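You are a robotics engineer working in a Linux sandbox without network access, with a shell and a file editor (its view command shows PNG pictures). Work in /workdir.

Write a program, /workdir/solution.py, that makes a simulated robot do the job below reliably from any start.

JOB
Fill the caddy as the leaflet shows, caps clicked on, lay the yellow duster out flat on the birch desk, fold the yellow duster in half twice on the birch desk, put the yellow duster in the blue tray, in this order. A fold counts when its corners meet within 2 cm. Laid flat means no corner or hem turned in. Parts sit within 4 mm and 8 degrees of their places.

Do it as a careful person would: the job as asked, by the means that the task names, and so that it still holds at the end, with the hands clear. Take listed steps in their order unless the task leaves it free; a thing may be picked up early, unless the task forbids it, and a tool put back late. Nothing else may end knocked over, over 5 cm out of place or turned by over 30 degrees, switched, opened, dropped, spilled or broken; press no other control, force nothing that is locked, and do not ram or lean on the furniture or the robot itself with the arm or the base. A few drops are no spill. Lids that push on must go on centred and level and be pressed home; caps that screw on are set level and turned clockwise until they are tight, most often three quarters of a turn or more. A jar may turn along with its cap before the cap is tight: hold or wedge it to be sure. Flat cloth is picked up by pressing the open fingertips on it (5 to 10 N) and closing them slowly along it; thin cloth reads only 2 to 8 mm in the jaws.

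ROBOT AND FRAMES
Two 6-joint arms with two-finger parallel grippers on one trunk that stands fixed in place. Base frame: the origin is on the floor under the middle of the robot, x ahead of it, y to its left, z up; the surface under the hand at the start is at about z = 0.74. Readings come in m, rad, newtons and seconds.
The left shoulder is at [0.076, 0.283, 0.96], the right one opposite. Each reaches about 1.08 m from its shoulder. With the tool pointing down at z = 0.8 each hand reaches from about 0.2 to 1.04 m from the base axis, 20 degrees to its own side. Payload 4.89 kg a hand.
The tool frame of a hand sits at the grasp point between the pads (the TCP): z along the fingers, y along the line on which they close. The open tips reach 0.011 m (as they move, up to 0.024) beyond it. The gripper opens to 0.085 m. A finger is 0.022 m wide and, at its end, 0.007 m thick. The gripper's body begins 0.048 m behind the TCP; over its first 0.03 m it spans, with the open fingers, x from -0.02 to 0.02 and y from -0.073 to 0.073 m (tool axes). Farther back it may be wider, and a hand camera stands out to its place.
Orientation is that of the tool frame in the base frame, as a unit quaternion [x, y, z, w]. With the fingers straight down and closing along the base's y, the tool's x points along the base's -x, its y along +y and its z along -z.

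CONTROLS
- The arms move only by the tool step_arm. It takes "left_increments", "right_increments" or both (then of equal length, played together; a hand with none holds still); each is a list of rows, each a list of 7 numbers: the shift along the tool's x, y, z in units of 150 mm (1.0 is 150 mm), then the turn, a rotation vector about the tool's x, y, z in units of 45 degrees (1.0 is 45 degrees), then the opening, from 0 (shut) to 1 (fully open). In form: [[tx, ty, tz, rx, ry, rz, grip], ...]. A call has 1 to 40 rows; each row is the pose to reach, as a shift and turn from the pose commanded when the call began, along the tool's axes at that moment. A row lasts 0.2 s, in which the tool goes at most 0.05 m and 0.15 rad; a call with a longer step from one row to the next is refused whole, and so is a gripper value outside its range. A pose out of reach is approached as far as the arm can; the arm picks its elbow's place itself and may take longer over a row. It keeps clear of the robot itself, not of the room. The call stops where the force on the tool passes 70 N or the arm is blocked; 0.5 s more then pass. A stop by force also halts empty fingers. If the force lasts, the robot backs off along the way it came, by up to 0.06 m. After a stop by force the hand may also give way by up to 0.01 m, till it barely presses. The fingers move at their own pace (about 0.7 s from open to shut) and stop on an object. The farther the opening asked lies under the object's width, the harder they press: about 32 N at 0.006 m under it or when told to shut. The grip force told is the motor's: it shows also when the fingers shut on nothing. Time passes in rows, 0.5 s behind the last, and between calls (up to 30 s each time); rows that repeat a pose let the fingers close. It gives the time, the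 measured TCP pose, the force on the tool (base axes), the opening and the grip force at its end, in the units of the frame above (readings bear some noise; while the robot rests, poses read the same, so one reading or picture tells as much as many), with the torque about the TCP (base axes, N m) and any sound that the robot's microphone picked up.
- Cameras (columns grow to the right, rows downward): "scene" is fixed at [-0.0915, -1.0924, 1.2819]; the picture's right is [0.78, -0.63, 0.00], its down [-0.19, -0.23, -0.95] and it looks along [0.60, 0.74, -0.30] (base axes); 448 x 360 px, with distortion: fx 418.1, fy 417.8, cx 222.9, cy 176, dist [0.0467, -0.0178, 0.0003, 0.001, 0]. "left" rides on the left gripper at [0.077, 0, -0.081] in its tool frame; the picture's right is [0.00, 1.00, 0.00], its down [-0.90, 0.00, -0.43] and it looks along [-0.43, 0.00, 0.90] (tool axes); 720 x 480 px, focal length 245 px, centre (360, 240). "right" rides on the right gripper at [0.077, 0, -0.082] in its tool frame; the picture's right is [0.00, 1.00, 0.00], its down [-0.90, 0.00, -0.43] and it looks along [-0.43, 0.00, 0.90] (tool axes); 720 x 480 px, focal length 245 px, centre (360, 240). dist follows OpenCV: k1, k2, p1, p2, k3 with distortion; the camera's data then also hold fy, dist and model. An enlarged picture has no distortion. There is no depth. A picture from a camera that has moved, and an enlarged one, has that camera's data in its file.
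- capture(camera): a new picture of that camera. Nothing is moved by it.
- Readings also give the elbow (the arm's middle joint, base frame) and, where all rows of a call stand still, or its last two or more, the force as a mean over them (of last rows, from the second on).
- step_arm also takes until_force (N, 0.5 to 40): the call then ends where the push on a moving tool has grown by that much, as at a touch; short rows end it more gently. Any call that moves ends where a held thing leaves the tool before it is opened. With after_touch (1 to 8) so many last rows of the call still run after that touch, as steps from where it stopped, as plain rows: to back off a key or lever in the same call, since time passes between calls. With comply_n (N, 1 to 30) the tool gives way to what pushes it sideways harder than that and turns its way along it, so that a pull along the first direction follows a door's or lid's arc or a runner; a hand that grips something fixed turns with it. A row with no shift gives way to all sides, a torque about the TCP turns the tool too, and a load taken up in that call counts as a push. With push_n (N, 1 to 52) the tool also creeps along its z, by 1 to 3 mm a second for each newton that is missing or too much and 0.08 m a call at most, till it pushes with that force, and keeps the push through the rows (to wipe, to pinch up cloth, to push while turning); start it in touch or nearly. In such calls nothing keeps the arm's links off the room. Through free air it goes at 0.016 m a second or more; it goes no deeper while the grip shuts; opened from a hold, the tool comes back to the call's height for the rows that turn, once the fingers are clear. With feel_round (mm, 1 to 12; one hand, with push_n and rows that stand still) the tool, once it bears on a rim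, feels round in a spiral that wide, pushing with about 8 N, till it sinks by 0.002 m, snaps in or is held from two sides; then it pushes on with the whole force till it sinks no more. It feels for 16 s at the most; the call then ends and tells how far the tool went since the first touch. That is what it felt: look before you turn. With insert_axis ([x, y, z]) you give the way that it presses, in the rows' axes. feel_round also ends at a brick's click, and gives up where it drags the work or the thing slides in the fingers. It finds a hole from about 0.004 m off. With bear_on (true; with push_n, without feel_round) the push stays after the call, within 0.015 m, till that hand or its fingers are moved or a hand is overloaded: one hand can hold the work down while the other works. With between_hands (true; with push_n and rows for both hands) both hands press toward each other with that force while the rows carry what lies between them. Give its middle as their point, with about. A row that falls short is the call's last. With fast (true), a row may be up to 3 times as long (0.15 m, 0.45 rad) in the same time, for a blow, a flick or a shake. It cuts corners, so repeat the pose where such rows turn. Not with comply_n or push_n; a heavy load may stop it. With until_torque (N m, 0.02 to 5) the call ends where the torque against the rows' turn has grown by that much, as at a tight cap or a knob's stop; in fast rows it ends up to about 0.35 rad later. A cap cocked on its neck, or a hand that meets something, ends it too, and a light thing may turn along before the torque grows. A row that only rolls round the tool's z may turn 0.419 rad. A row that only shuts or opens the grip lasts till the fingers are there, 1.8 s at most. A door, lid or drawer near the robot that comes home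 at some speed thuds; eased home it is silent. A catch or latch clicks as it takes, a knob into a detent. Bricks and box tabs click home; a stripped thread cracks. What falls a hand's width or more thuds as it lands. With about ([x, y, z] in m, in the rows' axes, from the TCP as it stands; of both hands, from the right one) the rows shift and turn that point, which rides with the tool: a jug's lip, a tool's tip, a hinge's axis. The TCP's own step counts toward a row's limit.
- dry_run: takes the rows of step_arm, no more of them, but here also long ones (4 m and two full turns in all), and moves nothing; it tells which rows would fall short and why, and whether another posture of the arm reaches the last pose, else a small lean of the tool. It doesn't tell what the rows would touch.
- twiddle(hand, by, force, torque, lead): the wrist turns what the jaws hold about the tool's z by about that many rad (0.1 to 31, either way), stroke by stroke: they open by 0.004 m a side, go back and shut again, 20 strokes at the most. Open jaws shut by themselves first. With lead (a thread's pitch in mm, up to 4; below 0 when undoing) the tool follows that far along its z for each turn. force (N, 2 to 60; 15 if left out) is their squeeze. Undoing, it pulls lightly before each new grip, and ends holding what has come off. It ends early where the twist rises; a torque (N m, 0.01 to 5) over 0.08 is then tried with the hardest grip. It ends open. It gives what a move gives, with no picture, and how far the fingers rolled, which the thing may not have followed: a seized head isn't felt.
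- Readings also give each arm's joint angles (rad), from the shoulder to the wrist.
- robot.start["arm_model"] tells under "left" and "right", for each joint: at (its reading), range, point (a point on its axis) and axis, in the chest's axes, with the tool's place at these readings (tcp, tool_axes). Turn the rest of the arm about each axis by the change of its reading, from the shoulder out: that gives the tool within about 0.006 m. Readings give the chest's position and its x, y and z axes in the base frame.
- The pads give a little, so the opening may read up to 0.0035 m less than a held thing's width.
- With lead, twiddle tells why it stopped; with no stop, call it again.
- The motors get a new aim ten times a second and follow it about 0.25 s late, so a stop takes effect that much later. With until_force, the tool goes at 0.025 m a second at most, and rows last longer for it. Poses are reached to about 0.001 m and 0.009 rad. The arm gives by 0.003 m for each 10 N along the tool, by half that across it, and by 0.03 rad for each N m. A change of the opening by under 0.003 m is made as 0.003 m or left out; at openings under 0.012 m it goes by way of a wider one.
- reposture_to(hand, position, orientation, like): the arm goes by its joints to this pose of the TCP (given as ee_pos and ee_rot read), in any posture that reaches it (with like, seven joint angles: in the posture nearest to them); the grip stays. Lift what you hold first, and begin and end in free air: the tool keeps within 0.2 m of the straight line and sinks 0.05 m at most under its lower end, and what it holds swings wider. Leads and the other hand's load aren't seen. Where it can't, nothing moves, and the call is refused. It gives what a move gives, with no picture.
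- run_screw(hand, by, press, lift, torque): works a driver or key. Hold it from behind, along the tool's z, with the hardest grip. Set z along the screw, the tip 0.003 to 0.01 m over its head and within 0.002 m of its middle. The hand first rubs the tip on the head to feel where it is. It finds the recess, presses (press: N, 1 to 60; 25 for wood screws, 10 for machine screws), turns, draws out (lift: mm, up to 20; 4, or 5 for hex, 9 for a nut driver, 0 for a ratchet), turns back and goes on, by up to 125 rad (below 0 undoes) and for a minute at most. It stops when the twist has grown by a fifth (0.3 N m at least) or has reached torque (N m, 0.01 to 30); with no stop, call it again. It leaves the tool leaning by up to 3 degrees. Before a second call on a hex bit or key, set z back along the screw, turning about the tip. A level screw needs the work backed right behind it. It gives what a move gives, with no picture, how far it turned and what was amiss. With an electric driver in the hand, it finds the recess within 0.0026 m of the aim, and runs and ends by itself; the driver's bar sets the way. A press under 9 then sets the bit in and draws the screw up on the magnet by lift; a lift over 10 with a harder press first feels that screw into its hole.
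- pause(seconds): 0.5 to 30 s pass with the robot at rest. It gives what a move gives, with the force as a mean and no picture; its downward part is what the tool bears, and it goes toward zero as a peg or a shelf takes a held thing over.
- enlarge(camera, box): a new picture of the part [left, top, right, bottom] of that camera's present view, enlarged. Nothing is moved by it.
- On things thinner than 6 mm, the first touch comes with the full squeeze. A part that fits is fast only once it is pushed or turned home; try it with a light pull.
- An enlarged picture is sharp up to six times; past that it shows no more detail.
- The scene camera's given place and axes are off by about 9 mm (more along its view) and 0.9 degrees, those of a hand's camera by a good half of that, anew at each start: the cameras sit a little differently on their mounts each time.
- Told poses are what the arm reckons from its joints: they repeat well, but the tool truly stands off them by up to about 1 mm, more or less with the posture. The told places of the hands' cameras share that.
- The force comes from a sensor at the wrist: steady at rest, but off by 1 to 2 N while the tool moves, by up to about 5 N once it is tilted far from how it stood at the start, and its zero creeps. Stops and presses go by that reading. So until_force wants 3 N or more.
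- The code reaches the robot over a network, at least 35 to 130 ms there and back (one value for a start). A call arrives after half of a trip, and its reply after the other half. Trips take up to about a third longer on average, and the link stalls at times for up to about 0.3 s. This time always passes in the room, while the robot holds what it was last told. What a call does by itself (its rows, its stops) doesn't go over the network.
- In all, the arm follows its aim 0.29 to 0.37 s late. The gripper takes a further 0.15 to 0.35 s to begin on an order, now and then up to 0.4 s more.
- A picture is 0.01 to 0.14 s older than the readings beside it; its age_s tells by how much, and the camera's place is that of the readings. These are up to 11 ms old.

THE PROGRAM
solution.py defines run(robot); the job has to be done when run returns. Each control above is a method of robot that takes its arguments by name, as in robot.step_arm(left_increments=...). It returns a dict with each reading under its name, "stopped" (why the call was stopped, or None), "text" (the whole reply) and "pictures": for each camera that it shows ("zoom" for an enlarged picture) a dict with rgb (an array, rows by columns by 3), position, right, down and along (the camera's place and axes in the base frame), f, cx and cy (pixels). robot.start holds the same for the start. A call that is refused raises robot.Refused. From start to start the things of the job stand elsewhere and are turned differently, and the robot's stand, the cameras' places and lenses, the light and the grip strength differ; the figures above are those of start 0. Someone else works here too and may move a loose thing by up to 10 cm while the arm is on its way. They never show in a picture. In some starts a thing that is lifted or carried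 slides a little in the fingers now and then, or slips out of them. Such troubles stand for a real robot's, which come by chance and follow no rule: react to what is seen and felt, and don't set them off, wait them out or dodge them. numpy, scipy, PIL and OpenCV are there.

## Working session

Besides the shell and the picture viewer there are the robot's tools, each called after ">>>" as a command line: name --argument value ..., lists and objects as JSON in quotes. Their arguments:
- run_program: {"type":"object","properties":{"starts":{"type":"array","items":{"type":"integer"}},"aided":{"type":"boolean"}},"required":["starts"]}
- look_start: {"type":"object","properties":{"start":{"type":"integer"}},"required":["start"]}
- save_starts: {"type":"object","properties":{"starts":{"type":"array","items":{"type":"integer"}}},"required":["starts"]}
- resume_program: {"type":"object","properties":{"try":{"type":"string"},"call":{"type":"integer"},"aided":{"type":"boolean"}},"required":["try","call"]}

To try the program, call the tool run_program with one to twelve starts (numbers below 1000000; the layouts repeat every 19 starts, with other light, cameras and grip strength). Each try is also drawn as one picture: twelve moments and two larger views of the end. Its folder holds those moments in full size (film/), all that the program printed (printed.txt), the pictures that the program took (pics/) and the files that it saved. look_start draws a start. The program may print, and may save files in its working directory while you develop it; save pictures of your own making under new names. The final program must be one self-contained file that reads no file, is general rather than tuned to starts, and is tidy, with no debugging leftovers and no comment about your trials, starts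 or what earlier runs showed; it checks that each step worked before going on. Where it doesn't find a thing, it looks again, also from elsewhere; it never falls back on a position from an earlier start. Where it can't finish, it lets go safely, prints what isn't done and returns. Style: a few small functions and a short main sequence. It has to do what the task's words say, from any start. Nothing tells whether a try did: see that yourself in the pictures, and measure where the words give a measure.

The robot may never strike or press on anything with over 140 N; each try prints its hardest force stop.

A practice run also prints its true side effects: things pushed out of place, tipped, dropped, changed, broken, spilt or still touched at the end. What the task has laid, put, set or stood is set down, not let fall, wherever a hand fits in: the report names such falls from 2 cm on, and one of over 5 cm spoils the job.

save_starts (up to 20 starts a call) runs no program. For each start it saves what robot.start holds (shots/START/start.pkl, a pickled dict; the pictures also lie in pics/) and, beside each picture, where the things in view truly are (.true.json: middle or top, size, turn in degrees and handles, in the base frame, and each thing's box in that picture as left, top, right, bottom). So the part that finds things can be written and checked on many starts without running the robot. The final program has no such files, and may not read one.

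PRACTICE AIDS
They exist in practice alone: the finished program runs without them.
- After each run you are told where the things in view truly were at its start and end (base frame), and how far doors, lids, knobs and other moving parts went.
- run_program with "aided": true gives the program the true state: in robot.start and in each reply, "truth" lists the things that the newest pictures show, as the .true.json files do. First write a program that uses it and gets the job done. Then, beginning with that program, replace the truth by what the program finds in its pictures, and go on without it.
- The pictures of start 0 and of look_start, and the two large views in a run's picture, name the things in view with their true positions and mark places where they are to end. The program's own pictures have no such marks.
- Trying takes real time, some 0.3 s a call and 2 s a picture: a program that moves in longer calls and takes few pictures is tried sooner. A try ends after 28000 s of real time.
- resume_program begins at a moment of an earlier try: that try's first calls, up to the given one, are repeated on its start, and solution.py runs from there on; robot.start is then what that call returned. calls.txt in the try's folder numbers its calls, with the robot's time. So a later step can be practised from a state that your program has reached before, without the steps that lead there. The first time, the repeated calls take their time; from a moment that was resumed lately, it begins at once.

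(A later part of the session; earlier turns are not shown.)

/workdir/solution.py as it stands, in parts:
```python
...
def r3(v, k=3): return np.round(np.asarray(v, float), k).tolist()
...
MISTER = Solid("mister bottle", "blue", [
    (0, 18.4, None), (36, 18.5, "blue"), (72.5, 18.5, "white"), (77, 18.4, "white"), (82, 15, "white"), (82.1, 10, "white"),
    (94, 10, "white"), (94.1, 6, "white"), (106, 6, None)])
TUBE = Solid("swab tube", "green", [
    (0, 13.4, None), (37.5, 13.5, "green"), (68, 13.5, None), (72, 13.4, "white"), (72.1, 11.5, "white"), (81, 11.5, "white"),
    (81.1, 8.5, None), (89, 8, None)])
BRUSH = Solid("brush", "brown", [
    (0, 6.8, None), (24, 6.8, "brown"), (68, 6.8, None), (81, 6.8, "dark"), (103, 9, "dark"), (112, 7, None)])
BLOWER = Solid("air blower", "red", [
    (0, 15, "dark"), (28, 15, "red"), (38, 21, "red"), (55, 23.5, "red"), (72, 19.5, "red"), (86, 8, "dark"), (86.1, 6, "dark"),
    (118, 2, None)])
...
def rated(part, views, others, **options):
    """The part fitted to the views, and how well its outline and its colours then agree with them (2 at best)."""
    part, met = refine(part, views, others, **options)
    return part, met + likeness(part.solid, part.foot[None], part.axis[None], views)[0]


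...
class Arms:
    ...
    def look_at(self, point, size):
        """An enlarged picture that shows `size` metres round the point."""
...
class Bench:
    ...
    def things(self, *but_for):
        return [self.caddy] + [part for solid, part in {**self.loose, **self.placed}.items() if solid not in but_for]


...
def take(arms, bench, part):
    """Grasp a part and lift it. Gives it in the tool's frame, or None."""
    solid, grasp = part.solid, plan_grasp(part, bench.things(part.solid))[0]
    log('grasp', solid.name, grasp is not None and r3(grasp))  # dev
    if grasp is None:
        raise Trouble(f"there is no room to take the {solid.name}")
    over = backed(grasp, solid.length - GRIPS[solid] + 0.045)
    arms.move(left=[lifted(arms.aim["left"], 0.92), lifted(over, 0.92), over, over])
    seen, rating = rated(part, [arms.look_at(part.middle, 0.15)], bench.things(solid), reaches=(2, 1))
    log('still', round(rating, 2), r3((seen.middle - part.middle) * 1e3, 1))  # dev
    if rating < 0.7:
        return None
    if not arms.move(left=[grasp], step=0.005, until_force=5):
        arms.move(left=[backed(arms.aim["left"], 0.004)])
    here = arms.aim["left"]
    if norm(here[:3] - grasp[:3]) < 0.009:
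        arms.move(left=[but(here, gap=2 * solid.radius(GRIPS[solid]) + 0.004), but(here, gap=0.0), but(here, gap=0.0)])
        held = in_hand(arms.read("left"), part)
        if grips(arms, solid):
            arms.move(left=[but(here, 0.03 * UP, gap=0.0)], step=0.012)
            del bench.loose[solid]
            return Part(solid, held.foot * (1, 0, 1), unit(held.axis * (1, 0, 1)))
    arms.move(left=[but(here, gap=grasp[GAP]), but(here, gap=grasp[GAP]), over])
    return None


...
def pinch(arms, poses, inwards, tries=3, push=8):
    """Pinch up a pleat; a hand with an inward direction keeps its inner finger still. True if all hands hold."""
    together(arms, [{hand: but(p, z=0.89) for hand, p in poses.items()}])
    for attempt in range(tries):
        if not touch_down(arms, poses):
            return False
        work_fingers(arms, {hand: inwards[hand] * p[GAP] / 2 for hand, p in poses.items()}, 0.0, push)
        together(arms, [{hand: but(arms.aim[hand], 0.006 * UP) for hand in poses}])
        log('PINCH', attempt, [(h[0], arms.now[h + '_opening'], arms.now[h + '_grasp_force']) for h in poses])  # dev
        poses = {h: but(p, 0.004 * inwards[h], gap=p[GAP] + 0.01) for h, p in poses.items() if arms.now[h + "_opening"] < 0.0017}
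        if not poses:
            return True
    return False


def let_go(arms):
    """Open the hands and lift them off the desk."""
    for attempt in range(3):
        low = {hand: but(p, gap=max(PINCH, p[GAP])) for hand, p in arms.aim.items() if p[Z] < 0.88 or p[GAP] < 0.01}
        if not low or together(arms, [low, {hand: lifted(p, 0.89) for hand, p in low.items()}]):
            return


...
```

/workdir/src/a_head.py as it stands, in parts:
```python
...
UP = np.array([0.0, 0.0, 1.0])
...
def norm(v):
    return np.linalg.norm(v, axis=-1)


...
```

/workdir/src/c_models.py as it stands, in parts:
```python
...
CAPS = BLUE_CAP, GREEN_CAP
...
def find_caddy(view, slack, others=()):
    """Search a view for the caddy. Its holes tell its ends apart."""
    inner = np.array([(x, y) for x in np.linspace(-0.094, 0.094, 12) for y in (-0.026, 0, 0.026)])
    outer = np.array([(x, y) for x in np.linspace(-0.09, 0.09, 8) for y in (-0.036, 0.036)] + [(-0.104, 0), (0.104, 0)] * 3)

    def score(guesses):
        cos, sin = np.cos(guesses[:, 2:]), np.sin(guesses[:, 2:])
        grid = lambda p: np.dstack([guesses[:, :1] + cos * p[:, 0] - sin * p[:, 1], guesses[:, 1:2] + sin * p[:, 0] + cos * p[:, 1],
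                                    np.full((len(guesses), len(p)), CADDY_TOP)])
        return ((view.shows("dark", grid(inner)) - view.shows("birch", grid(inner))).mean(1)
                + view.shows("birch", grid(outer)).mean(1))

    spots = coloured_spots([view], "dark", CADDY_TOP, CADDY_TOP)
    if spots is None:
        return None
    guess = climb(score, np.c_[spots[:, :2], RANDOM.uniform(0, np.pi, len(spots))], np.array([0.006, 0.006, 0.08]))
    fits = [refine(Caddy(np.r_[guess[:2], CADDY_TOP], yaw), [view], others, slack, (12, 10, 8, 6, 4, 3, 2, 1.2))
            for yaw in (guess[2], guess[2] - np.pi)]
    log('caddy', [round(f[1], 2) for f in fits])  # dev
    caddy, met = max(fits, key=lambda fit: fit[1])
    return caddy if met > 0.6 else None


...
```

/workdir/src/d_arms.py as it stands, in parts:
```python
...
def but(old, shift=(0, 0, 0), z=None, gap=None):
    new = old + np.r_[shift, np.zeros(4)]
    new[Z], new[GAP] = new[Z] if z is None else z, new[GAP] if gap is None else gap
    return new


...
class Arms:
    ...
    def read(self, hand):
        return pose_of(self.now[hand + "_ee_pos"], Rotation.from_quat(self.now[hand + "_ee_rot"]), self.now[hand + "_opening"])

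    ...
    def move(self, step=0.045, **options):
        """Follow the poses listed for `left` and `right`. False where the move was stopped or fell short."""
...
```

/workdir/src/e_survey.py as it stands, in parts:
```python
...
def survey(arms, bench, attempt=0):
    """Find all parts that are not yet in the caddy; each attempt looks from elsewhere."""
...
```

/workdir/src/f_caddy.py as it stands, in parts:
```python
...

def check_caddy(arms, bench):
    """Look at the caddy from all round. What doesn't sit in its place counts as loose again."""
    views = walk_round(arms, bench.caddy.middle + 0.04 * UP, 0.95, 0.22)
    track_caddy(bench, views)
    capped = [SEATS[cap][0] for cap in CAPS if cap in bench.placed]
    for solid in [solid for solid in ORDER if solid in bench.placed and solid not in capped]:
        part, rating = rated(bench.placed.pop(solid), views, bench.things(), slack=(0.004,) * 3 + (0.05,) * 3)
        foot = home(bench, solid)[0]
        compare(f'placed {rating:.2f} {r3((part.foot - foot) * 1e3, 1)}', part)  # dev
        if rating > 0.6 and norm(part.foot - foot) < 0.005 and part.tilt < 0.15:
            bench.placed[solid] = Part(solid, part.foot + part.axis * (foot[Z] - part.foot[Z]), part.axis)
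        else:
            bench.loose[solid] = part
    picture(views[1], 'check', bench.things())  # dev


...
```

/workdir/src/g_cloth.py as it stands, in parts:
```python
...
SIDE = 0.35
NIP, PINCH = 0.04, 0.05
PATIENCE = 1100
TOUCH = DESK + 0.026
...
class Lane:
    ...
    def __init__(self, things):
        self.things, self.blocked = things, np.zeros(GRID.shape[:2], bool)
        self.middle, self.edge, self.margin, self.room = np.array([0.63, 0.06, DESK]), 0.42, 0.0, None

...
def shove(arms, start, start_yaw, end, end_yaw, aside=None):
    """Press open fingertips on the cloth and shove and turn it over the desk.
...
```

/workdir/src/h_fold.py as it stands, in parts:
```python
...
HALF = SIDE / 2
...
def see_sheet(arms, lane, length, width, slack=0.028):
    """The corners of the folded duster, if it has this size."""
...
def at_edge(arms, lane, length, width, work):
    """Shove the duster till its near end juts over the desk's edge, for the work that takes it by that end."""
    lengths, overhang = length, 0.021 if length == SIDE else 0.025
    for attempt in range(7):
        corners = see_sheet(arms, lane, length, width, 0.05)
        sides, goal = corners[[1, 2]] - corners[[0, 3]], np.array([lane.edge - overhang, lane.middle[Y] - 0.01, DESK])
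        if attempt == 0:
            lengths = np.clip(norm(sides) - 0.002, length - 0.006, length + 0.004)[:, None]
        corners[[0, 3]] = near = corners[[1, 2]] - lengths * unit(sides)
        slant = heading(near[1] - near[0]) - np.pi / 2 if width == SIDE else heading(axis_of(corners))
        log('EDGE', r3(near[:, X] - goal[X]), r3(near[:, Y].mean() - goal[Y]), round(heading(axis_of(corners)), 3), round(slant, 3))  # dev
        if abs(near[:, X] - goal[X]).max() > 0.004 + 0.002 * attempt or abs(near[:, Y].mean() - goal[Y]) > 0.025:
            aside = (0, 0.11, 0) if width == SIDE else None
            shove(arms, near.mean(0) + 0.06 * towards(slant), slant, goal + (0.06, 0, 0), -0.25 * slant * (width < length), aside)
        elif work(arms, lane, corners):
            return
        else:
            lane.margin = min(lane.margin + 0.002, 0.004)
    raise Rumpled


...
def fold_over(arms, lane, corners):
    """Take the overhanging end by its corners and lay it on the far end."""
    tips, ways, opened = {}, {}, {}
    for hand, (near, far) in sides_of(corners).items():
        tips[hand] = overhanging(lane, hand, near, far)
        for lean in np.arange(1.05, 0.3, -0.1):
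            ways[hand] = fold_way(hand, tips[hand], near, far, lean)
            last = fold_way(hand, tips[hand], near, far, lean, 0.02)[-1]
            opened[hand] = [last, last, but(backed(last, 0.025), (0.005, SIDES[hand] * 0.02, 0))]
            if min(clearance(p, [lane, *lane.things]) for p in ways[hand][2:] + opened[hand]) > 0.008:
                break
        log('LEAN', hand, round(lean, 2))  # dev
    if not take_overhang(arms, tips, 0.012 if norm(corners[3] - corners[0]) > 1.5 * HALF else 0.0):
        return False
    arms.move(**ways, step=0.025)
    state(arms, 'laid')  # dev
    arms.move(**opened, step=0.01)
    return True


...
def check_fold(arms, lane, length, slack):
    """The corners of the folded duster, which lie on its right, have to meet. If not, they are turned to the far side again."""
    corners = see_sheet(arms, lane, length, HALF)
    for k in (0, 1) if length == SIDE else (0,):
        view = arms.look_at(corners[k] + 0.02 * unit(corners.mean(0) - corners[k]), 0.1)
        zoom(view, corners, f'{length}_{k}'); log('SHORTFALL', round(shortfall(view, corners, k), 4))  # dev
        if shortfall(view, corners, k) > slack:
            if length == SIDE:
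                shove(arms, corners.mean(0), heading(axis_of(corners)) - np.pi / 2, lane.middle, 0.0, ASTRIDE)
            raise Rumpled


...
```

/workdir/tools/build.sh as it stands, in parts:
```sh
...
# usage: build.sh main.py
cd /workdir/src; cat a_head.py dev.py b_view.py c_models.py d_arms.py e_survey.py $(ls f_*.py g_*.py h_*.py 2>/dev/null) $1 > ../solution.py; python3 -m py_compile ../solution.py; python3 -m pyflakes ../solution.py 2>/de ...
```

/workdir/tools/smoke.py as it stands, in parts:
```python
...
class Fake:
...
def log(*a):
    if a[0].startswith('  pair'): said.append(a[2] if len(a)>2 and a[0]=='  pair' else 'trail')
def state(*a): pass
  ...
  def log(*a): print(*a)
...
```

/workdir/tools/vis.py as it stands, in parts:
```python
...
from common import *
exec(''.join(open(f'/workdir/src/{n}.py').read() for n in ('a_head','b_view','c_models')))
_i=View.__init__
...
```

```bash
cd /workdir; cat > /tmp/edit.py <<'EOF'
def sub(path, old, new):
    s = open(path).read(); assert s.count(old) == 1, (path, old, s.count(old)); open(path, 'w').write(s.replace(old, new))
H, G, F, C = (f'/workdir/src/{n}.py' for n in ('h_fold', 'g_cloth', 'f_caddy', 'c_models'))
sub(H, '''    """Shove the duster till its near end juts over the desk's edge, for the work that takes it by that end."""
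''', '''    """Shove the duster till its near end juts over the desk's edge, for the work that takes it by that end.

    Where the open duster can't be taken by one hem, it is turned so that another one comes to the edge.
    """
''')
sub(H, '''            lane.margin = min(lane.margin + 0.002, 0.004)
''', '''            lane.margin = 0.004 - lane.margin
            if width == SIDE and lane.margin < 0.002:
                shove(arms, see_sheet(arms, lane, SIDE, SIDE, 0.05).mean(0), np.pi / 4, lane.middle, -np.pi / 4, (0, 0.1, 0))
                break
''')
sub(H, '''    arms.move(**ways, step=0.025)
    state(arms, 'laid')  # dev
''', '''    arms.move(**{hand: [but(arms.aim[hand], 0.011 * UP)] * 2 + way for hand, way in ways.items()}, step=0.025)
    state(arms, 'laid')  # dev
    if arms.now["stopped"] and arms.aim["left"][X] < corners[:, X].mean():
        return False
''')
sub(H, '''    corners = see_sheet(arms, lane, length, HALF)
    for k in''', '''    corners = see_sheet(arms, lane, length, HALF)
    if norm(np.roll(corners, 1, 0) - corners).max() > length + slack + 0.003:
        raise Rumpled
    for k in''')
sub(G, "0.42, 0.0, None", "0.42, 0.001, None")
sub(G, "PATIENCE = 1100", "PATIENCE = 1700")
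sub(C, "max(fits, key=lambda fit: fit[1])\n    log('find'", "max(fits, key=lambda fit: fit[1] - 0.5 * (solid not in CAPS and fit[0].tilt > 2.2))\n    log('find'")
sub(F, '''                check_caddy(arms, bench)
    raise Trouble''', '''                check_caddy(arms, bench)
        else:
            survey(arms, bench, attempt % 2)
    raise Trouble''')
EOF
python3 /tmp/edit.py && bash tools/build.sh z_main.py && timeout 200 python3 tools/smoke.py 038 | tail -12 | cut -c1-220
cat > tools/final.sh <<'EOF'
#!/bin/bash
cd /workdir/src; cat a_head.py b_view.py c_models.py d_arms.py e_survey.py f_caddy.py g_cloth.py h_fold.py z_main.py | grep -v '# dev$' | python3 -c "
import sys,re
s=sys.stdin.read(); s=re.sub(r'\n{4,}','\n\n\n',s).rstrip()+'\n'; open('/workdir/final.py','w').write(s)"
cd /workdir; python3 -m py_compile final.py; python3 -m pyflakes final.py; wc -l final.py
EOF
bash tools/final.sh; sed -n 1,440p final.py
```

```text
1596 final.py
"""Fill the cleaning caddy, then lay the duster flat, fold it twice and put it in the tray."""
from dataclasses import dataclass
from itertools import product

import cv2
import numpy as np
from scipy import ndimage
from scipy.optimize import least_squares
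from scipy.spatial.transform import Rotation

DESK = 0.74
UP = np.array([0.0, 0.0, 1.0])
X, Y, Z, YAW, GAP = 0, 1, 2, 5, 6
RANDOM = np.random.default_rng(0)


class Trouble(Exception):
    """A step that could not be done."""


def norm(v):
    return np.linalg.norm(v, axis=-1)


def unit(v):
    return v / (norm(v)[..., None] + 1e-12)


def heading(v):
    return np.arctan2(v[1], v[0])


def towards(angle):
    return np.array([np.cos(angle), np.sin(angle), 0.0])


def wrap(angle):
    return (angle + np.pi) % (2 * np.pi) - np.pi


# ---------------------------------------------------------------- pictures

CAMERA = np.array([0.077, 0, -0.081])


class View:
    """A picture of the left hand's camera. Its mount error and the desk's colour are shared."""
    mount = np.zeros(6)
    birch = np.ones(3)

    def __init__(self, picture, place, turn):
        self.rgb = cv2.GaussianBlur(picture["rgb"].astype(np.float32), (0, 0), 0.9)
        self.told_eye = place + turn.apply(CAMERA)
        self.told_axes = np.array([picture[k] for k in ("right", "down", "along")])
        self.f, self.centre = picture["f"], np.array([picture["cx"], picture["cy"]])
        self.masks = {}

    @property
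    def eye(self):
        return self.told_eye + View.mount[:3] @ self.told_axes

    @property
    def axes(self):
        return Rotation.from_rotvec(View.mount[3:]).as_matrix().T @ self.told_axes

    def project(self, points):
        seen = (points - self.eye) @ self.axes.T
        return self.centre + self.f * seen[..., :2] / np.maximum(seen[..., 2:], 1e-3)

    def on_plane(self, pixels, z):
        rays = np.c_[(pixels - self.centre) / self.f, np.ones(len(pixels))] @ self.axes
        return self.eye + rays * ((z - self.eye[2]) / np.minimum(rays[:, 2], -1e-3))[:, None]

    def mask(self, colour):
        if not self.masks:
            red, green, blue = np.log((self.rgb + 4) / (View.birch + 4)).transpose(2, 0, 1)
            for name, mask in colours(red - green, blue - green, green).items():
                self.masks[name] = cv2.morphologyEx(mask.astype(np.float32), cv2.MORPH_OPEN, np.ones((3, 3)))
        return self.masks[colour]

    def colours_at(self, points):
        return self.rgb[tuple(np.clip(self.project(points)[:, ::-1].astype(int), 0, np.array(self.rgb.shape[:2]) - 1).T)]

    def shows(self, colour, points):
        """1 where the points have this colour, 0 where they have another, 0.5 where they can't be seen."""
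        mask, pixels = self.mask(colour), self.project(points)
        inside = ((pixels >= 0) & (pixels < mask.shape[::-1])).all(-1)
        column, row = np.moveaxis(np.where(inside[..., None], pixels, 0).astype(int), -1, 0)
        return np.where(inside, mask[row, column], 0.5)

    def explain(self, hull, colours):
        """Take a thing's pixels out of these colours' masks, so that nothing else is seen in them."""
        for colour in colours:
            cv2.fillConvexPoly(self.mask(colour), cv2.convexHull(self.project(hull).astype(np.int32)), 0.5)

    def edges(self, pixels, normals, reach):
        """The strongest edge near each pixel along its normal, and how clear it is (0 to 1)."""
        steps = np.linspace(-reach, reach, 41)
        places = (pixels[:, None] + normals[:, None] * steps[:, None] - 0.5).astype(np.float32)
        strip = cv2.remap(self.rgb, places[..., 0], places[..., 1], cv2.INTER_LINEAR, borderValue=(np.nan,) * 3)
        slope = np.nan_to_num(norm(ndimage.gaussian_filter1d(strip, max(1, 20 / reach), axis=1, order=1))) * 20 / reach
        peak = (slope[:, 1:-1] >= slope[:, :-2]) & (slope[:, 1:-1] >= slope[:, 2:])
        best = (peak * (np.sqrt(slope) * np.exp(-(steps / reach) ** 2))[:, 1:-1]).argmax(1) + 1
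        before, at, after = (slope[np.arange(len(best)), best + k] for k in (-1, 0, 1))
        between = np.clip(0.5 * (before - after) / np.minimum(before - 2 * at + after, -1e-6), -1, 1)
        return pixels + normals * (steps[best] + between * reach / 20)[:, None], np.clip(at / 4 - 0.25, 0, 1) * peak.any(1)


def colours(warm, cool, light):
    """Colour masks from log ratios to the desk: red to green, blue to green, and green itself."""
    return {
        "birch": (abs(warm) < 0.12) & (abs(cool) < 0.13) & (light > -0.6),
        "clutter": (cool > 0.13) | (abs(warm) > 0.3),
        "yellow": (-cool - 1.5 * warm > 0.24) & (abs(warm) < 0.25) & (cool < -0.2) & (light > -2.3),
        "red": warm > 0.42,
        "green": (warm < -0.27) & (cool < 0.08),
        "blue": (cool > 0.42) & (warm < -0.33) | (cool > 0.39) & (warm < -0.12) & (light < -0.45),
        "white": (warm > -0.21) & (warm < -0.05) & (cool > 0.05) & (cool < 0.28) & (light > -0.55),
        "brown": (warm > -0.04) & (warm < 0.16) & (abs(cool) < 0.14) & (light < -0.33),
        "dark": (warm > -0.23) & (warm < 0.05) & (cool > 0.1) & (cool < 0.36) & (light < -0.38),
    }


# ---------------------------------------------------------------- the things, and finding them

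class Solid:
    """A round part. Its profile lists (height, radius, colour above) in mm from the foot up."""

    def __init__(self, name, key, profile):
        self.name, self.key = name, key
        self.heights, self.radii = np.array([ring[:2] for ring in profile]).T / 1000
        self.paints = [ring[2] for ring in profile]
        self.length = self.heights[-1]
        corners = np.vstack([(0, 0), np.c_[self.heights, self.radii], (self.length, 0)])
        patches = []
        for paint, low, high in zip([self.paints[0], *self.paints[:-1], self.paints[-2]], corners, corners[1:]):
            count = int(norm(high - low) / 0.007) + 1
            for height, radius in low + np.outer((np.arange(count) + 0.5) / count, high - low):
                turns = np.linspace(0, 2 * np.pi, int(radius * 700) + 3, endpoint=False) + height * 99
                rise, flare = (high - low) * radius * 2 * np.pi / count / len(turns)
                patches += [(towards(a) * radius + UP * height, towards(a) * rise - UP * flare, paint) for a in turns]
        self.spots, self.facings, self.spot_paints = map(np.array, zip(*patches))

    def skin(self, feet, axes, grown=0.0):
        """For each place: points all over the surface, their outward area vectors and their colours."""
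        side = unit(np.cross(axes, [0.9, 0.43, 0.07]))
        frames = np.stack([side, np.cross(axes, side), axes], 1)
        return feet[:, None] + (self.spots + unit(self.facings) * grown) @ frames, self.facings @ frames, self.spot_paints

    def radius(self, height):
        return np.interp(height, self.heights, self.radii, left=-1, right=-1)


@dataclass
class Part:
    solid: Solid
    foot: np.ndarray
    axis: np.ndarray

    @property
    def tilt(self):
        return np.arccos(np.clip(self.axis[2], -1, 1))

    @property
    def middle(self):
        return self.at(self.solid.length / 2)

    def at(self, height):
        return self.foot + np.multiply.outer(height, self.axis)

    def nudged(self, change):
        """Shifted by change[:3] and turned about its middle by the rotation vector change[3:]."""
        axis = Rotation.from_rotvec(change[3:]).apply(self.axis)
        return Part(self.solid, self.middle + change[:3] - axis * self.solid.length / 2, axis)

    def hull(self, grown=0.0):
        return self.solid.skin(self.foot[None], self.axis[None], grown)[0][0]

    def holds(self, points):
        height = (points - self.foot) @ self.axis
        return norm(points - self.at(height)) < self.solid.radius(height) - 0.0003

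    def distance(self, points):
        height = (points - self.foot) @ self.axis
        levels = np.linspace(0, self.solid.length, 24)
        beside = np.maximum(norm(points - self.at(height))[:, None] - self.solid.radius(levels), 0)
        return np.hypot(beside, height[:, None] - levels).min(1)

    def outline(self, eye):
        """Points on its rims and flanks with their directions, in 3D."""
        solid, rise = self.solid, (eye - self.foot) @ self.axis
        front = unit(eye - self.at(rise))
        side, away = np.cross(self.axis, front), norm(eye - self.at(rise))
        spokes = lambda turn: np.outer(np.cos(turn), front) + np.outer(np.sin(turn), side)
        slopes = np.r_[1e3, np.diff(solid.radii) / np.diff(solid.heights), -1e3]
        grazing = lambda level, slope: (solid.radius(level) + slope * (rise - level)) / max(away, 1e-6)
        points, directions = [], []
        for k, (height, radius) in enumerate(zip(solid.heights, solid.radii)):
            turn = np.linspace(0, 2 * np.pi, int(radius * 2000) + 4, endpoint=False)
            if solid.paints[k] == solid.paints[k - 1]:
                turn = turn[(np.cos(turn) > grazing(height, slopes[k])) != (np.cos(turn) > grazing(height, slopes[k + 1]))]
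            points.append(self.at(height) + radius * spokes(turn))
            directions.append(spokes(turn + np.pi / 2))
            levels = np.arange(solid.heights[k - 1] + 0.001, height - 0.0005, 0.002)
            levels = levels[abs(grazing(levels, slopes[k])) < 1]
            for sign in (-1, 1):
                out = spokes(sign * np.arccos(grazing(levels, slopes[k])))
                points.append(self.at(levels) + solid.radius(levels)[:, None] * out)
                directions.append(self.axis + slopes[k] * out)
        return np.vstack(points), np.vstack(directions)


MISTER = Solid("mister bottle", "blue", [
    (0, 18.4, None), (36, 18.5, "blue"), (72.5, 18.5, "white"), (77, 18.4, "white"), (82, 15, "white"), (82.1, 10, "white"),
    (94, 10, "white"), (94.1, 6, "white"), (106, 6, None)])
TUBE = Solid("swab tube", "green", [
    (0, 13.4, None), (37.5, 13.5, "green"), (68, 13.5, None), (72, 13.4, "white"), (72.1, 11.5, "white"), (81, 11.5, "white"),
    (81.1, 8.5, None), (89, 8, None)])
BRUSH = Solid("brush", "brown", [
    (0, 6.8, None), (24, 6.8, "brown"), (68, 6.8, None), (81, 6.8, "dark"), (103, 9, "dark"), (112, 7, None)])
BLOWER = Solid("air blower", "red", [
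    (0, 15, "dark"), (28, 15, "red"), (38, 21, "red"), (55, 23.5, "red"), (72, 19.5, "red"), (86, 8, "dark"), (86.1, 6, "dark"),
    (118, 2, None)])
BLUE_CAP = Solid("mister cap", "blue", [(0, 13, "blue"), (28, 13, None)])
GREEN_CAP = Solid("tube cap", "green", [(0, 14.5, "green"), (22, 14.5, None)])
CAPS = BLUE_CAP, GREEN_CAP
SOLIDS = MISTER, TUBE, BRUSH, BLOWER, *CAPS

CADDY_HALF, CADDY_TOP = np.array([0.098, 0.0298]), DESK + 0.034
ON_DESK = (0.02, 0.02, 0, 0, 0, 0.2)
HOLES = {MISTER: (-0.066, 0.020), TUBE: (-0.014, 0.015), BRUSH: (0.026, 0.00825), BLOWER: (0.070, 0.017)}


@dataclass
class Caddy:
    middle: np.ndarray
    yaw: float

    def at(self, along, across=0.0):
        return self.middle + np.multiply.outer(along, towards(self.yaw)) + np.multiply.outer(across, towards(self.yaw + np.pi / 2))

    def nudged(self, change):
        return Caddy(self.middle + change[:3], self.yaw + change[5])

    def hull(self, grown=0.0):
        top = self.at((CADDY_HALF[0] + grown) * np.array([1, 1, -1, -1]), (CADDY_HALF[1] + grown) * np.array([1, -1, 1, -1]))
        return np.vstack([top, top - UP * (CADDY_TOP - DESK)])

    def beyond(self, points):
        """How far the points lie beyond its ends, its sides and its top."""
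        offset = (points - self.middle) @ np.array([towards(self.yaw), towards(self.yaw + np.pi / 2), UP]).T
        return np.concatenate([abs(offset[..., :2]) - CADDY_HALF, offset[..., 2:]], -1)

    def holds(self, points):
        return (self.beyond(points) < (0, 0, -0.0005)).all(-1)

    def distance(self, points):
        return norm(np.maximum(self.beyond(points), 0))

    def outline(self, eye):
        long, short, turn = np.linspace(-0.95, 0.95, 30), np.linspace(-0.85, 0.85, 12), np.linspace(0, 6.02, 24)
        lines = [lambda t, s=s: self.at((long + t) * CADDY_HALF[0], s * CADDY_HALF[1]) for s in (-1, 1)]
        lines += [lambda t, s=s: self.at(s * CADDY_HALF[0], (short + t) * CADDY_HALF[1]) for s in (-1, 1)]
        lines += [lambda t, x=x, r=r: self.at(x + r * np.cos(turn + t), r * np.sin(turn + t)) for x, r in HOLES.values()]
        points, further = (np.vstack([line(t) for line in lines]) for t in (0, 0.01))
        return points, unit(further - points)


def sighted(thing, view, others, reach):
    """The thing's unhidden outline points, each with the edge found for it in the view."""
    points, directions = thing.outline(view.eye)
    rays = points[:, None] + unit(view.eye - points)[:, None] * np.geomspace(0.001, 0.12, 32)[:, None]
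    pixels = view.project(points)
    clear = ~np.any([o.holds(rays).any(1) for o in (thing, *others)], axis=0)
    clear &= ((pixels > 0) & (pixels < view.rgb.shape[1::-1])).all(1)
    if not clear.any():
        return None
    points, pixels = points[clear], pixels[clear]
    normals = unit(view.project(points + directions[clear] * 1e-4) - pixels) @ [[0, 1], [-1, 0]]
    span = max(reach * view.f / ((points.mean(0) - view.eye) @ view.axes[2]), 2.5)
    found, clarity = view.edges(pixels, normals, span)
    return view, points, found, normals * 4 / span, clarity


def refine(thing, views, others=(), slack=(0.01,) * 3 + (0.2,) * 3, reaches=(4, 4, 3, 2, 1.5, 1)):
    """Fit the thing's outline to the edges in the views. Gives it with the share of the outline that was met."""
    slack, so_far = np.array(slack), np.zeros(6)
    for reach in np.array(reaches) / 1000:
        sights = [s for view in views if (s := sighted(thing, view, others, reach))]
        if not sights:
            return thing, 0.0
        pivot = thing.middle

        def misfit(step):
            shift, turn = (step * slack)[:3], Rotation.from_rotvec((step * slack)[3:])
            gaps = [((view.project(pivot + shift + turn.apply(points - pivot)) - found) * normals).sum(1) * clarity
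                    for view, points, found, normals, clarity in sights]
            return np.concatenate(gaps + [so_far + step])

        step = least_squares(misfit, np.zeros(6), loss="cauchy", max_nfev=8).x
        clarity = np.concatenate([sight[4] for sight in sights])
        met = clarity * (abs(misfit(step)[:-6]) < 1.5 * clarity)
        thing, so_far = thing.nudged(step * slack), so_far + step
    return thing, met.mean()


def climb(score, guesses, spread):
    """The best of the guesses after some rounds of keeping the good ones and scattering about them."""
    for shrink in (1, 1, 0.7, 0.5, 0.35, 0.2):
        best = guesses[np.argsort(-score(guesses))[:25]]
        guesses = np.vstack([best, np.repeat(best, 24, 0) + RANDOM.normal(size=(600, len(spread))) * spread * shrink])
    return guesses[score(guesses).argmax()]


def coloured_spots(views, colour, low, high):
    """Places within the left hand's reach that pixels of this colour may lie at."""
    spots = []
    for view in views:
        pixels = np.argwhere(view.mask(colour)[::2, ::2] == 1)[:, ::-1] * 2.0
        spots.append(view.on_plane(pixels, RANDOM.uniform(low, high, len(pixels))))
    spots = np.vstack(spots)
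    spots = spots[(spots[:, 0] > 0.35) & (spots[:, 0] < 0.93) & (spots[:, 1] > -0.02) & (spots[:, 1] < 0.8)]
    return RANDOM.choice(spots, 2500) if len(spots) else None


def find_caddy(view, slack, others=()):
    """Search a view for the caddy. Its holes tell its ends apart."""
    inner = np.array([(x, y) for x in np.linspace(-0.094, 0.094, 12) for y in (-0.026, 0, 0.026)])
    outer = np.array([(x, y) for x in np.linspace(-0.09, 0.09, 8) for y in (-0.036, 0.036)] + [(-0.104, 0), (0.104, 0)] * 3)

    def score(guesses):
        cos, sin = np.cos(guesses[:, 2:]), np.sin(guesses[:, 2:])
        grid = lambda p: np.dstack([guesses[:, :1] + cos * p[:, 0] - sin * p[:, 1], guesses[:, 1:2] + sin * p[:, 0] + cos * p[:, 1],
                                    np.full((len(guesses), len(p)), CADDY_TOP)])
        return ((view.shows("dark", grid(inner)) - view.shows("birch", grid(inner))).mean(1)
                + view.shows("birch", grid(outer)).mean(1))

    spots = coloured_spots([view], "dark", CADDY_TOP, CADDY_TOP)
    if spots is None:
        return None
    guess = climb(score, np.c_[spots[:, :2], RANDOM.uniform(0, np.pi, len(spots))], np.array([0.006, 0.006, 0.08]))
    fits = [refine(Caddy(np.r_[guess[:2], CADDY_TOP], yaw), [view], others, slack, (12, 10, 8, 6, 4, 3, 2, 1.2))
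            for yaw in (guess[2], guess[2] - np.pi)]
    caddy, met = max(fits, key=lambda fit: fit[1])
    return caddy if met > 0.6 else None


def calibrate(views):
    """Find the camera's mount error from several views of the caddy. Gives the caddy, or None if they disagree."""
    found = [(view, caddy) for view in views if (caddy := find_caddy(view, (0.02, 0.02, 0.02, 0, 0, 0.2)))]
    if len(found) < 3:
        return None
    seen, first = [(view, view.project(caddy.hull()[:4])) for view, caddy in found], found[0][1]

    def misfit(guess):
        View.mount, points = guess[:6], Caddy(np.r_[guess[6:8], CADDY_TOP], guess[8]).hull()[:4]
        gaps = [(view.project(points) - pixels).ravel() / view.f / 0.001 for view, pixels in seen]
        return np.concatenate(gaps + [guess[:6] / (0.005, 0.005, 0.008, 0.008, 0.008, 0.008)])

    guess = least_squares(misfit, np.r_[View.mount, first.middle[:2], first.yaw], loss="soft_l1", x_scale=0.01).x
    if np.percentile(abs(misfit(guess)), 90) > 3:
        View.mount = np.zeros(6)
        return None
    return Caddy(np.r_[guess[6:8], CADDY_TOP], guess[8])


def likeness(solid, feet, axes, views):
    """For each place, from -1 to 1: how far the solid's seen surface has the right colours, and its surroundings others."""
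    points, facings, paints = solid.skin(feet, axes)
    total, seen = 0, 0
    for view in views:
        areas = np.maximum(facings @ unit(view.eye - feet)[..., None], 0)[..., 0]
        side = unit(np.cross(axes, view.eye - feet))[:, None]
        for paint in sorted({*paints} - {None}):
            here = paints == paint
            area, levels = areas[:, here] * (2 if paint == solid.key else 1), np.unique(solid.spots[here, 2].round(2))
            spine, reach = feet[:, None] + axes[:, None] * levels[:, None], side * (solid.radii.max() + 0.005)
            spill = np.mean([view.shows(paint, spine + k * reach) for k in (-1, 1)], axis=(0, 2))
            total += (area * (2 * view.shows(paint, points[:, here]) - 1 - spill[:, None])).sum(1)
            seen += area.sum(1)
    return total / seen


def find_part(solid, views, others, expected=None):
    """Search the views for a part that rests on the desk or the board in any attitude, and fit it."""
    key = solid.paints.index(solid.key)
    key_level = solid.heights[key:key + 2].mean()

    def placed(guesses):
        axes = Rotation.from_rotvec(np.c_[guesses[:, 2:], np.zeros(len(guesses))]).apply(UP)
        depth = (solid.radii * norm(axes[:, :2])[:, None] - (solid.heights - key_level) * axes[:, 2:]).max(1)
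        return np.c_[guesses[:, :2], DESK + 0.003 + depth] - axes * key_level, axes

    spots = coloured_spots(views, solid.key, DESK + 0.01, DESK + 0.01 + key_level)
    if spots is None:
        return None
    starts = []
    for most in (0.0, 0.5, 1.7):
        guesses = np.c_[spots[:, :2], RANDOM.uniform(-most, most, (len(spots), 2))]
        starts.append(climb(lambda g: likeness(solid, *placed(g), views), guesses, np.array([0.004, 0.004, 0.1 * most, 0.1 * most])))
    lying = [towards(angle)[:2] * np.pi / 2 for angle in np.arange(0, 3, 0.52)] if solid in CAPS else [-starts[-1][2:]]
    starts += [np.r_[starts[-1][:2], tipped] for tipped in lying]
    parts = [Part(solid, foot, axis) for foot, axis in zip(*placed(np.array(starts)))] + [expected] * bool(expected)
    fits = [rated(part, views, others) for part in parts]
    part, rating = max(fits, key=lambda fit: fit[1] - 0.5 * (solid not in CAPS and fit[0].tilt > 2.2))
    if rating < 0.8:
        return None
    return mouth_down(part, views) if solid in CAPS else part


def rated(part, views, others, **options):
    """The part fitted to the views, and how well its outline and its colours then agree with them (2 at best)."""
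    part, met = refine(part, views, others, **options)
    return part, met + likeness(part.solid, part.foot[None], part.axis[None], views)[0]


def mouth_down(cap, views):
    """The cap with its foot at its open end, which looks darker than the closed one."""
    def brightness(cap):
        view = max(views, key=lambda view: unit(cap.foot - view.eye) @ cap.axis)
        (points,), (facings,), _ = cap.solid.skin(cap.foot[None], cap.axis[None])
        facings, sight = unit(facings), unit(view.eye - cap.foot)
        end, side = norm(points - cap.foot) < 0.008, (abs(facings @ cap.axis) < 0.1) & (facings @ sight > 0.1)
        if -sight @ cap.axis < 0.15 or not side.any():
            return 0.65
        return view.colours_at(points[end]).mean() / view.colours_at(points[side]).mean() / (0.85 - 0.6 * cap.axis[Z])

    return min(cap, Part(cap.solid, cap.at(cap.solid.length), -cap.axis), key=brightness)


# ---------------------------------------------------------------- the arms

JAW = 0.085
SIDES = {"left": 1, "right": -1}
FINGERS_DOWN = Rotation.from_quat([0, 1, 0, 0])


def pose(place, yaw=0.0, gap=JAW, lean=(0.0, 0.0)):
    """A hand's place, lean (a level rotation vector), yaw and opening. At yaw 0 the camera is on the robot's side."""
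    return np.r_[place[:3], lean[:2], yaw, gap].astype(float)
python3.13: No module named pyflakes
```

```bash
cd /workdir; grep -h "^sheet" runs/04[34]_start*/log.txt | python3 -c "
import sys,re
L=[];Q=[]
for l in sys.stdin:
    s=eval(re.search(r'\[.*?\]',l).group(0))
    if 0.33<max(s)<0.40 and min(s)<0.2 and abs(s[0]-s[2])<0.03 and s[0]>0.3: L.append(max(s))
    elif max(s)<0.21: Q.append(max(s))
print(sorted(L)); print(sorted(Q))"; cat tools/off.py
```

```text
[0.3531, 0.3544, 0.3552, 0.3553, 0.356, 0.3566, 0.3566, 0.3566, 0.3569, 0.3571, 0.3573, 0.3573, 0.3573, 0.3574, 0.3575, 0.3576, 0.3577, 0.3577, 0.3577, 0.3577, 0.3578, 0.3578, 0.3578, 0.3579, 0.358, 0.358, 0.3581, 0.3581, 0.3582, 0.3583, 0.3583, 0.3583, 0.3583, 0.3584, 0.3585, 0.3586, 0.3586, 0.3587, 0.3588, 0.3589, 0.3589, 0.3589, 0.359, 0.359, 0.359, 0.359, 0.359, 0.3591, 0.3592, 0.3595, 0.3597, 0.3599, 0.3599, 0.3599, 0.3599, 0.36, 0.3602, 0.3602, 0.3605, 0.3606, 0.3607, 0.3608, 0.3608, 0.3608, 0.3613]
[0.1764, 0.1767, 0.1775, 0.1779, 0.1779, 0.1779, 0.1784, 0.1784, 0.1784, 0.179, 0.1791, 0.1793, 0.1793, 0.1793, 0.1793, 0.1794, 0.1794, 0.1794, 0.1797, 0.1799, 0.1799, 0.18, 0.18, 0.18, 0.18, 0.1801, 0.1802, 0.1803, 0.1804, 0.1804, 0.1805, 0.1805, 0.1806, 0.1806, 0.1806, 0.1806, 0.1807, 0.1807, 0.1807, 0.1807, 0.1807, 0.1807, 0.1808, 0.1809, 0.1809, 0.181, 0.181, 0.181, 0.181, 0.181, 0.1811, 0.1811, 0.1811, 0.1812, 0.1813, 0.1813, 0.1814, 0.1815, 0.1815, 0.1816, 0.1816, 0.1816, 0.1817, 0.1817, 0.1819, 0.182, 0.182, 0.182, 0.1821, 0.1821, 0.1822, 0.1822, 0.1828, 0.1836, 0.1836, 0.184, 0.1844, 0.1859, 0.1865, 0.1869, 0.1897, 0.1903, 0.1906, 0.1919, 0.1921]
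import os,sys,re,ast,pickle,glob; os.chdir('/tmp')
sys.path.insert(0,'/workdir/tools')
exec(open('/workdir/solution.py').read())
from acts import load
LANES={}
def scene(c):
    d=c['dir']
    if d not in LANES:
        txt=open(d+'/log.txt').read()
        m=re.search(r'^MOUNT (\[.*?\]) (\[.*?\])(?: (\[.*?\]) (\S+))?',txt,re.M); birch=np.array(ast.literal_eval(m[2]))
        f=re.search(r'^FILLED \d+ \S+ (\[.*?\]) (\S+)',txt,re.M)
        cad=Caddy(np.array(ast.literal_eval(f[1])),float(f[2])) if f else Caddy(np.array(ast.literal_eval(m[3])),float(m[4]))
        LANES[d]=(birch,Lane([cad]+[Part(s,np.r_[cad.at(HOLES[s][0])[:2],FLOOR],UP) for s in HOLES]))
    View.birch,lane=LANES[d]; View.mount=np.zeros(6)
    o,t,rgb,eye,axes,ff,ce=pickle.load(open(f"{d}/o{c['k']}.pkl",'rb'))
    v=View.__new__(View); v.rgb=rgb.astype(np.float32); v.told_eye=eye; v.told_axes=axes; v.f=ff; v.centre=ce; v.masks={}
    lane.update(v)
    return lane,o,v
```

```bash
cd /workdir; timeout 200 python3 tools/smoke.py 038 | tail -12 | cut -c1-200; for d in runs/04[34]_start*; do grep -E "^(GAPS|sheet)" $d/log.txt | python3 -c "
import sys,re
g=''
for l in sys.stdin:
    if l.startswith('GAPS'): g=l.split('] ')[0]+']'; continue
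    s=eval(re.search(r'\[.*?\]',l).group(0))
    if 0.184<max(s)<0.21: print('$d',g,s)
"; done
```

```text
  #0 t=117.3999999999999 re=1 l n=8 aim=[0.438, 0.17, 0.751, 0.0, 0.0, 0.0, 0.085] d=[0.0, 0.0, 0.0] F=[0, 0, 0] op=0.085 gf=0 [''] 
  #0 t=117.3999999999999 re=1 r n=8 aim=[0.438, -0.05, 0.751, 0.0, 0.0, 0.0, 0.085] d=[0.0, 0.0, 0.0] F=[0, 0, 0] op=0.085 gf=0 [''] 
EDGE [0.074, 0.074] -0.0 0.0 0.0
  #0 t=118.6999999999999 re=1 l n=4 aim=[0.512, 0.17, 0.89, 0.0, 0.0, 0.0, 0.085] d=[0.0, 0.0, 0.0] F=[0, 0, 0] op=0.085 gf=0 [''] 
  #0 t=118.6999999999999 re=1 r n=4 aim=[0.512, -0.05, 0.89, 0.0, 0.0, 0.0, 0.085] d=[0.0, 0.0, 0.0] F=[0, 0, 0] op=0.085 gf=0 [''] 
  #0 t=119.9999999999999 re=1 l n=4 aim=[0.512, 0.17, 0.795, 0.0, 0.0, 0.0, 0.085] d=[0.0, 0.0, 0.0] F=[0, 0, 0] op=0.085 gf=0 [''] 
  #0 t=119.9999999999999 re=1 r n=4 aim=[0.512, -0.05, 0.795, 0.0, 0.0, 0.0, 0.085] d=[0.0, 0.0, 0.0] F=[0, 0, 0] op=0.085 gf=0 [''] 
  #0 t=122.2999999999999 re=1 l n=9 aim=[0.512, 0.17, 0.751, 0.0, 0.0, 0.0, 0.085] d=[0.0, 0.0, 0.0] F=[0, 0, 0] op=0.085 gf=0 [''] 
  #0 t=122.2999999999999 re=1 r n=9 aim=[0.512, -0.05, 0.751, 0.0, 0.0, 0.0, 0.085] d=[0.0, 0.0, 0.0] F=[0, 0, 0] op=0.085 gf=0 [''] 
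  #0 t=124.39999999999989 re=1 l n=8 aim=[0.438, 0.17, 0.751, 0.0, 0.0, 0.0, 0.085] d=[0.0, 0.0, 0.0] F=[0, 0, 0] op=0.085 gf=0 [''] 
  #0 t=124.39999999999989 re=1 r n=8 aim=[0.438, -0.05, 0.751, 0.0, 0.0, 0.0, 0.085] d=[0.0, 0.0, 0.0] F=[0, 0, 0] op=0.085 gf=0 [''] 
ok
runs/043_start48 GAPS 0.175 0.175 [3, 7, 18, 9, 9, 11] [0.175, 0.1769, 0.1859, 0.1746]
runs/043_start48 GAPS tray [3, 4, 15, 8, 7, 11] [0.1708, 0.1728, 0.1733, 0.1906]
runs/044_start56 GAPS 0.175 0.175 [9, 12, 10, 12, 13, 9] [0.1746, 0.1788, 0.1844, 0.1797]
runs/044_start67 GAPS tray [9, 2, 6, 3, 8, 7] [0.172, 0.1783, 0.1743, 0.1865]
runs/044_start73 GAPS 0.175 0.175 [11, 7, 18, 6, 14, 12] [0.1699, 0.1897, 0.1792, 0.1822]
runs/044_start73 GAPS 0.175 0.175 [11, 8, 19, 7, 15, 12] [0.1919, 0.1789, 0.1791, 0.1751]
runs/044_start73 GAPS 0.175 0.175 [11, 8, 19, 7, 15, 12] [0.1921, 0.1791, 0.1791, 0.1749]
runs/044_start73 GAPS 0.175 0.175 [11, 9, 20, 8, 15, 12] [0.1869, 0.1802, 0.1816, 0.1751]
runs/044_start73 GAPS tray [10, 8, 20, 8, 14, 13] [0.1706, 0.1903, 0.1713, 0.1875]
```

```bash
cd /workdir; cat > tools/names.py <<'EOF'
import ast,sys,builtins,symtable,re
src=open(sys.argv[1]).read(); top=symtable.symtable(src,'f','exec')
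defined={s.get_name() for s in top.get_symbols() if s.is_assigned() or s.is_imported() or s.is_namespace()}
used=set()
def walk(t,path):
    for s in t.get_symbols():
        if s.is_referenced() and (s.is_global() or t is top):
            used.add(s.get_name())
            if s.get_name() not in defined and not hasattr(builtins,s.get_name()): print('UNDEFINED',path,s.get_name())
    for c in t.get_children(): walk(c,path+[c.get_name()])
walk(top,[])
print('unused globals',defined-used)
for f in ast.walk(ast.parse(src)):
    if isinstance(f,ast.FunctionDef):
        st={n.id for n in ast.walk(f) if isinstance(n,ast.Name) and isinstance(n.ctx,ast.Store)}|{a.arg for a in f.args.args}
        ld={n.id for n in ast.walk(f) if isinstance(n,ast.Name) and isinstance(n.ctx,ast.Load)}
        if st-ld-{'_','self'}: print('unused in',f.name,st-ld)
for m in set(re.findall(r'^    def (\w+)',src,re.M)):
    if not m.startswith('__') and len(re.findall(r'\b'+m+r'\b',src))<2: print('unused method',m)
print(max(map(len,src.split('\n'))))
EOF
python3 tools/names.py final.py; grep -n "#" final.py; grep -n "0.02, 0.02, 0, 0, 0, 0.2\|0.02, 0.02, 0.02, 0, 0, 0.2" final.py; tail -32 final.py
```

```text
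unused globals {'ON_DESK', 'run', 'SOLIDS'}
unused in take {'seen'}
unused in pinch {'attempt'}
unused in let_go {'attempt'}
unused in outline {'eye'}
158
41:# ---------------------------------------------------------------- pictures
124:# ---------------------------------------------------------------- the things, and finding them
431:# ---------------------------------------------------------------- the arms
553:# ---------------------------------------------------------------- filling the caddy
893:# ---------------------------------------------------------------- the duster
1348:# ---------------------------------------------------------------- folding and stowing
1355:# The fingertips' way over a fold: travel and height in halves of the cloth's length, and the hand's roll.
1573:# ---------------------------------------------------------------- the job
230:ON_DESK = (0.02, 0.02, 0, 0, 0, 0.2)
350:    found = [(view, caddy) for view in views if (caddy := find_caddy(view, (0.02, 0.02, 0.02, 0, 0, 0.2)))]
580:        caddy = find_caddy(view, (0.02, 0.02, 0.02, 0, 0, 0.2))
830:        new = find_caddy(views[-1], (0.02, 0.02, 0, 0, 0, 0.2), hiding) or old
            at_edge(arms, lane, SIDE, HALF, fold_over)
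            turn_right(arms, see_sheet(arms, lane, HALF, HALF), lane.middle - (0.07, 0, 0))
            check_fold(arms, lane, HALF, slack)
            at_edge(arms, lane, HALF, HALF, stow)
            return check_tray(arms)
        except Rumpled:
            print("The duster doesn't lie as it should; it is laid out again.")
            drawn, slack = towards(np.pi), slack + 0.002
# ---------------------------------------------------------------- the job

def withdraw(arms):
    """Set down whatever a hand still holds, and lift both hands clear."""
    for hand in SIDES:
        if arms.now[hand + "_grasp_force"] > 5 and arms.now[hand + "_opening"] > 0.001:
            arms.move(**{hand: [but(arms.aim[hand], z=TOUCH, gap=0.0)]}, step=0.005, until_force=5)
            arms.move(**{hand: [but(arms.aim[hand], gap=0.06)] * 2})
    together(arms, [{hand: lifted(p, 0.95) for hand, p in arms.aim.items()}])


def run(robot):
    arms, undone = Arms(robot), "filling the caddy and putting the duster away"
    try:
        park(arms)
        bench = Bench(meet_caddy(arms), {}, {}, [])
        survey(arms, bench)
        fill_caddy(arms, bench)
        undone = "putting the duster away"
        put_duster_away(arms, Lane(bench.things()))
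        print("Done.")
    except (Trouble, robot.Refused) as trouble:
        print(f"Not done: {undone} ({trouble}).")
    withdraw(arms)
```

```bash
cd /workdir; cat > /tmp/edit2.py <<'EOF'
def sub(path, old, new):
    s = open(path).read(); assert s.count(old) == 1, (path, old, s.count(old)); open(path, 'w').write(s.replace(old, new))
H, G, F, C, M = (f'/workdir/src/{n}.py' for n in ('h_fold', 'g_cloth', 'f_caddy', 'c_models', 'z_main'))
sub(H, "> length + slack + 0.003:", "> 1.01 * length + slack:")
sub(C, "ON_DESK = (0.02, 0.02, 0, 0, 0, 0.2)\n", "")
sub(C, "SOLIDS = MISTER, TUBE, BRUSH, BLOWER, *CAPS\n", "")
sub(F, """    seen, rating = rated(part, [arms.look_at(part.middle, 0.15)], bench.things(solid), reaches=(2, 1))
    log('still', round(rating, 2), r3((seen.middle - part.middle) * 1e3, 1))  # dev
""", """    _, rating = rated(part, [arms.look_at(part.middle, 0.15)], bench.things(solid), reaches=(2, 1))
""")
sub(G, "    for attempt in range(tries):", "    for _ in range(tries):")
sub(G, "log('PINCH', attempt,", "log('PINCH', _,")
sub(G, "    for attempt in range(3):\n        low", "    for _ in range(3):\n        low")
sub(M, "# ---------------------------------------------------------------- the job", "\n\n# ---------------------------------------------------------------- the job")
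sub(M, "except (Trouble, robot.Refused) as", "except (Trouble, robot.Refused, ValueError) as")
EOF
python3 /tmp/edit2.py; bash tools/final.sh 2>/dev/null; python3 tools/names.py final.py; cp solution.py old/solution_dev_045.py; cp final.py solution.py; rm -rf old/src_045; cp -r src old/src_045
grep -n -B3 "^# -----" solution.py | cut -c1-90; grep -n "open(\|pickle\|truth\|TRUTH\|log(" solution.py | grep -v "np.log"; timeout 200 python3 tools/smoke.py 038 | tail -8 | cut -c1-200
```

```text
1596 final.py
unused globals {'run'}
unused in outline {'eye'}
158
38-    return (angle + np.pi) % (2 * np.pi) - np.pi
39-
40-
41:# ---------------------------------------------------------------- pictures
--
121-    }
122-
123-
124:# ---------------------------------------------------------------- the things, and fin
--
426-    return min(cap, Part(cap.solid, cap.at(cap.solid.length), -cap.axis), key=brightne
427-
428-
429:# ---------------------------------------------------------------- the arms
--
548-        return self.look([*(middle - half), *(middle + half)])
549-
550-
551:# ---------------------------------------------------------------- filling the caddy
--
888-    raise Trouble("the caddy couldn't be filled")
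889-
890-
891:# ---------------------------------------------------------------- the duster
--
1343-            drawn = np.zeros(3)
1344-        drawn = open_out(arms, lane, outline, drawn, stale * (0.3 if share > 0.9 else
1345-    raise Trouble("the duster couldn't be laid flat and folded")
1346:# ---------------------------------------------------------------- folding and stowin
--
1570-            drawn, slack = towards(np.pi), slack + 0.002
1571-
1572-
1573:# ---------------------------------------------------------------- the job
t 55.19999999999999
{'left': array([ 0.705     ,  0.125     ,  0.751     ,  0.        ,  0.        ,
       -1.57079633,  0.085     ]), 'right': array([ 0.535     ,  0.015     ,  0.751     ,  0.        ,  0.        ,
       -1.57079633,  0.085     ])} 63.999999999999986
{'left': array([ 0.62      ,  0.07      ,  0.751     ,  0.        ,  0.        ,
       -1.57079633,  0.085     ]), 'right': array([ 0.535     ,  0.015     ,  0.751     ,  0.        ,  0.        ,
       -1.57079633,  0.085     ])} 73.99999999999999
ok
```

```bash
cd /workdir; sed -i 's/^PATIENCE = 1700/PATIENCE = 1800/' src/g_cloth.py; printf '\n\n' >> src/g_cloth.py; bash tools/final.sh 2>/dev/null; python3 tools/names.py final.py; cp final.py solution.py; cp final.py old/final_045.py; rm -rf old/src_045; cp -r src old/src_045; grep -n -B2 "^# -.* folding" solution.py | cut -c1-90; grep -n "^PATIENCE" solution.py; python3 -c "import runpy; print(runpy.run_path('solution.py')['run'])"
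```

```text
1598 final.py
unused globals {'run'}
unused in outline {'eye'}
158
1346-
1347-
1348:# ---------------------------------------------------------------- folding and stowin
895:PATIENCE = 1800
<function run at 0x7fd032bf9440>
```

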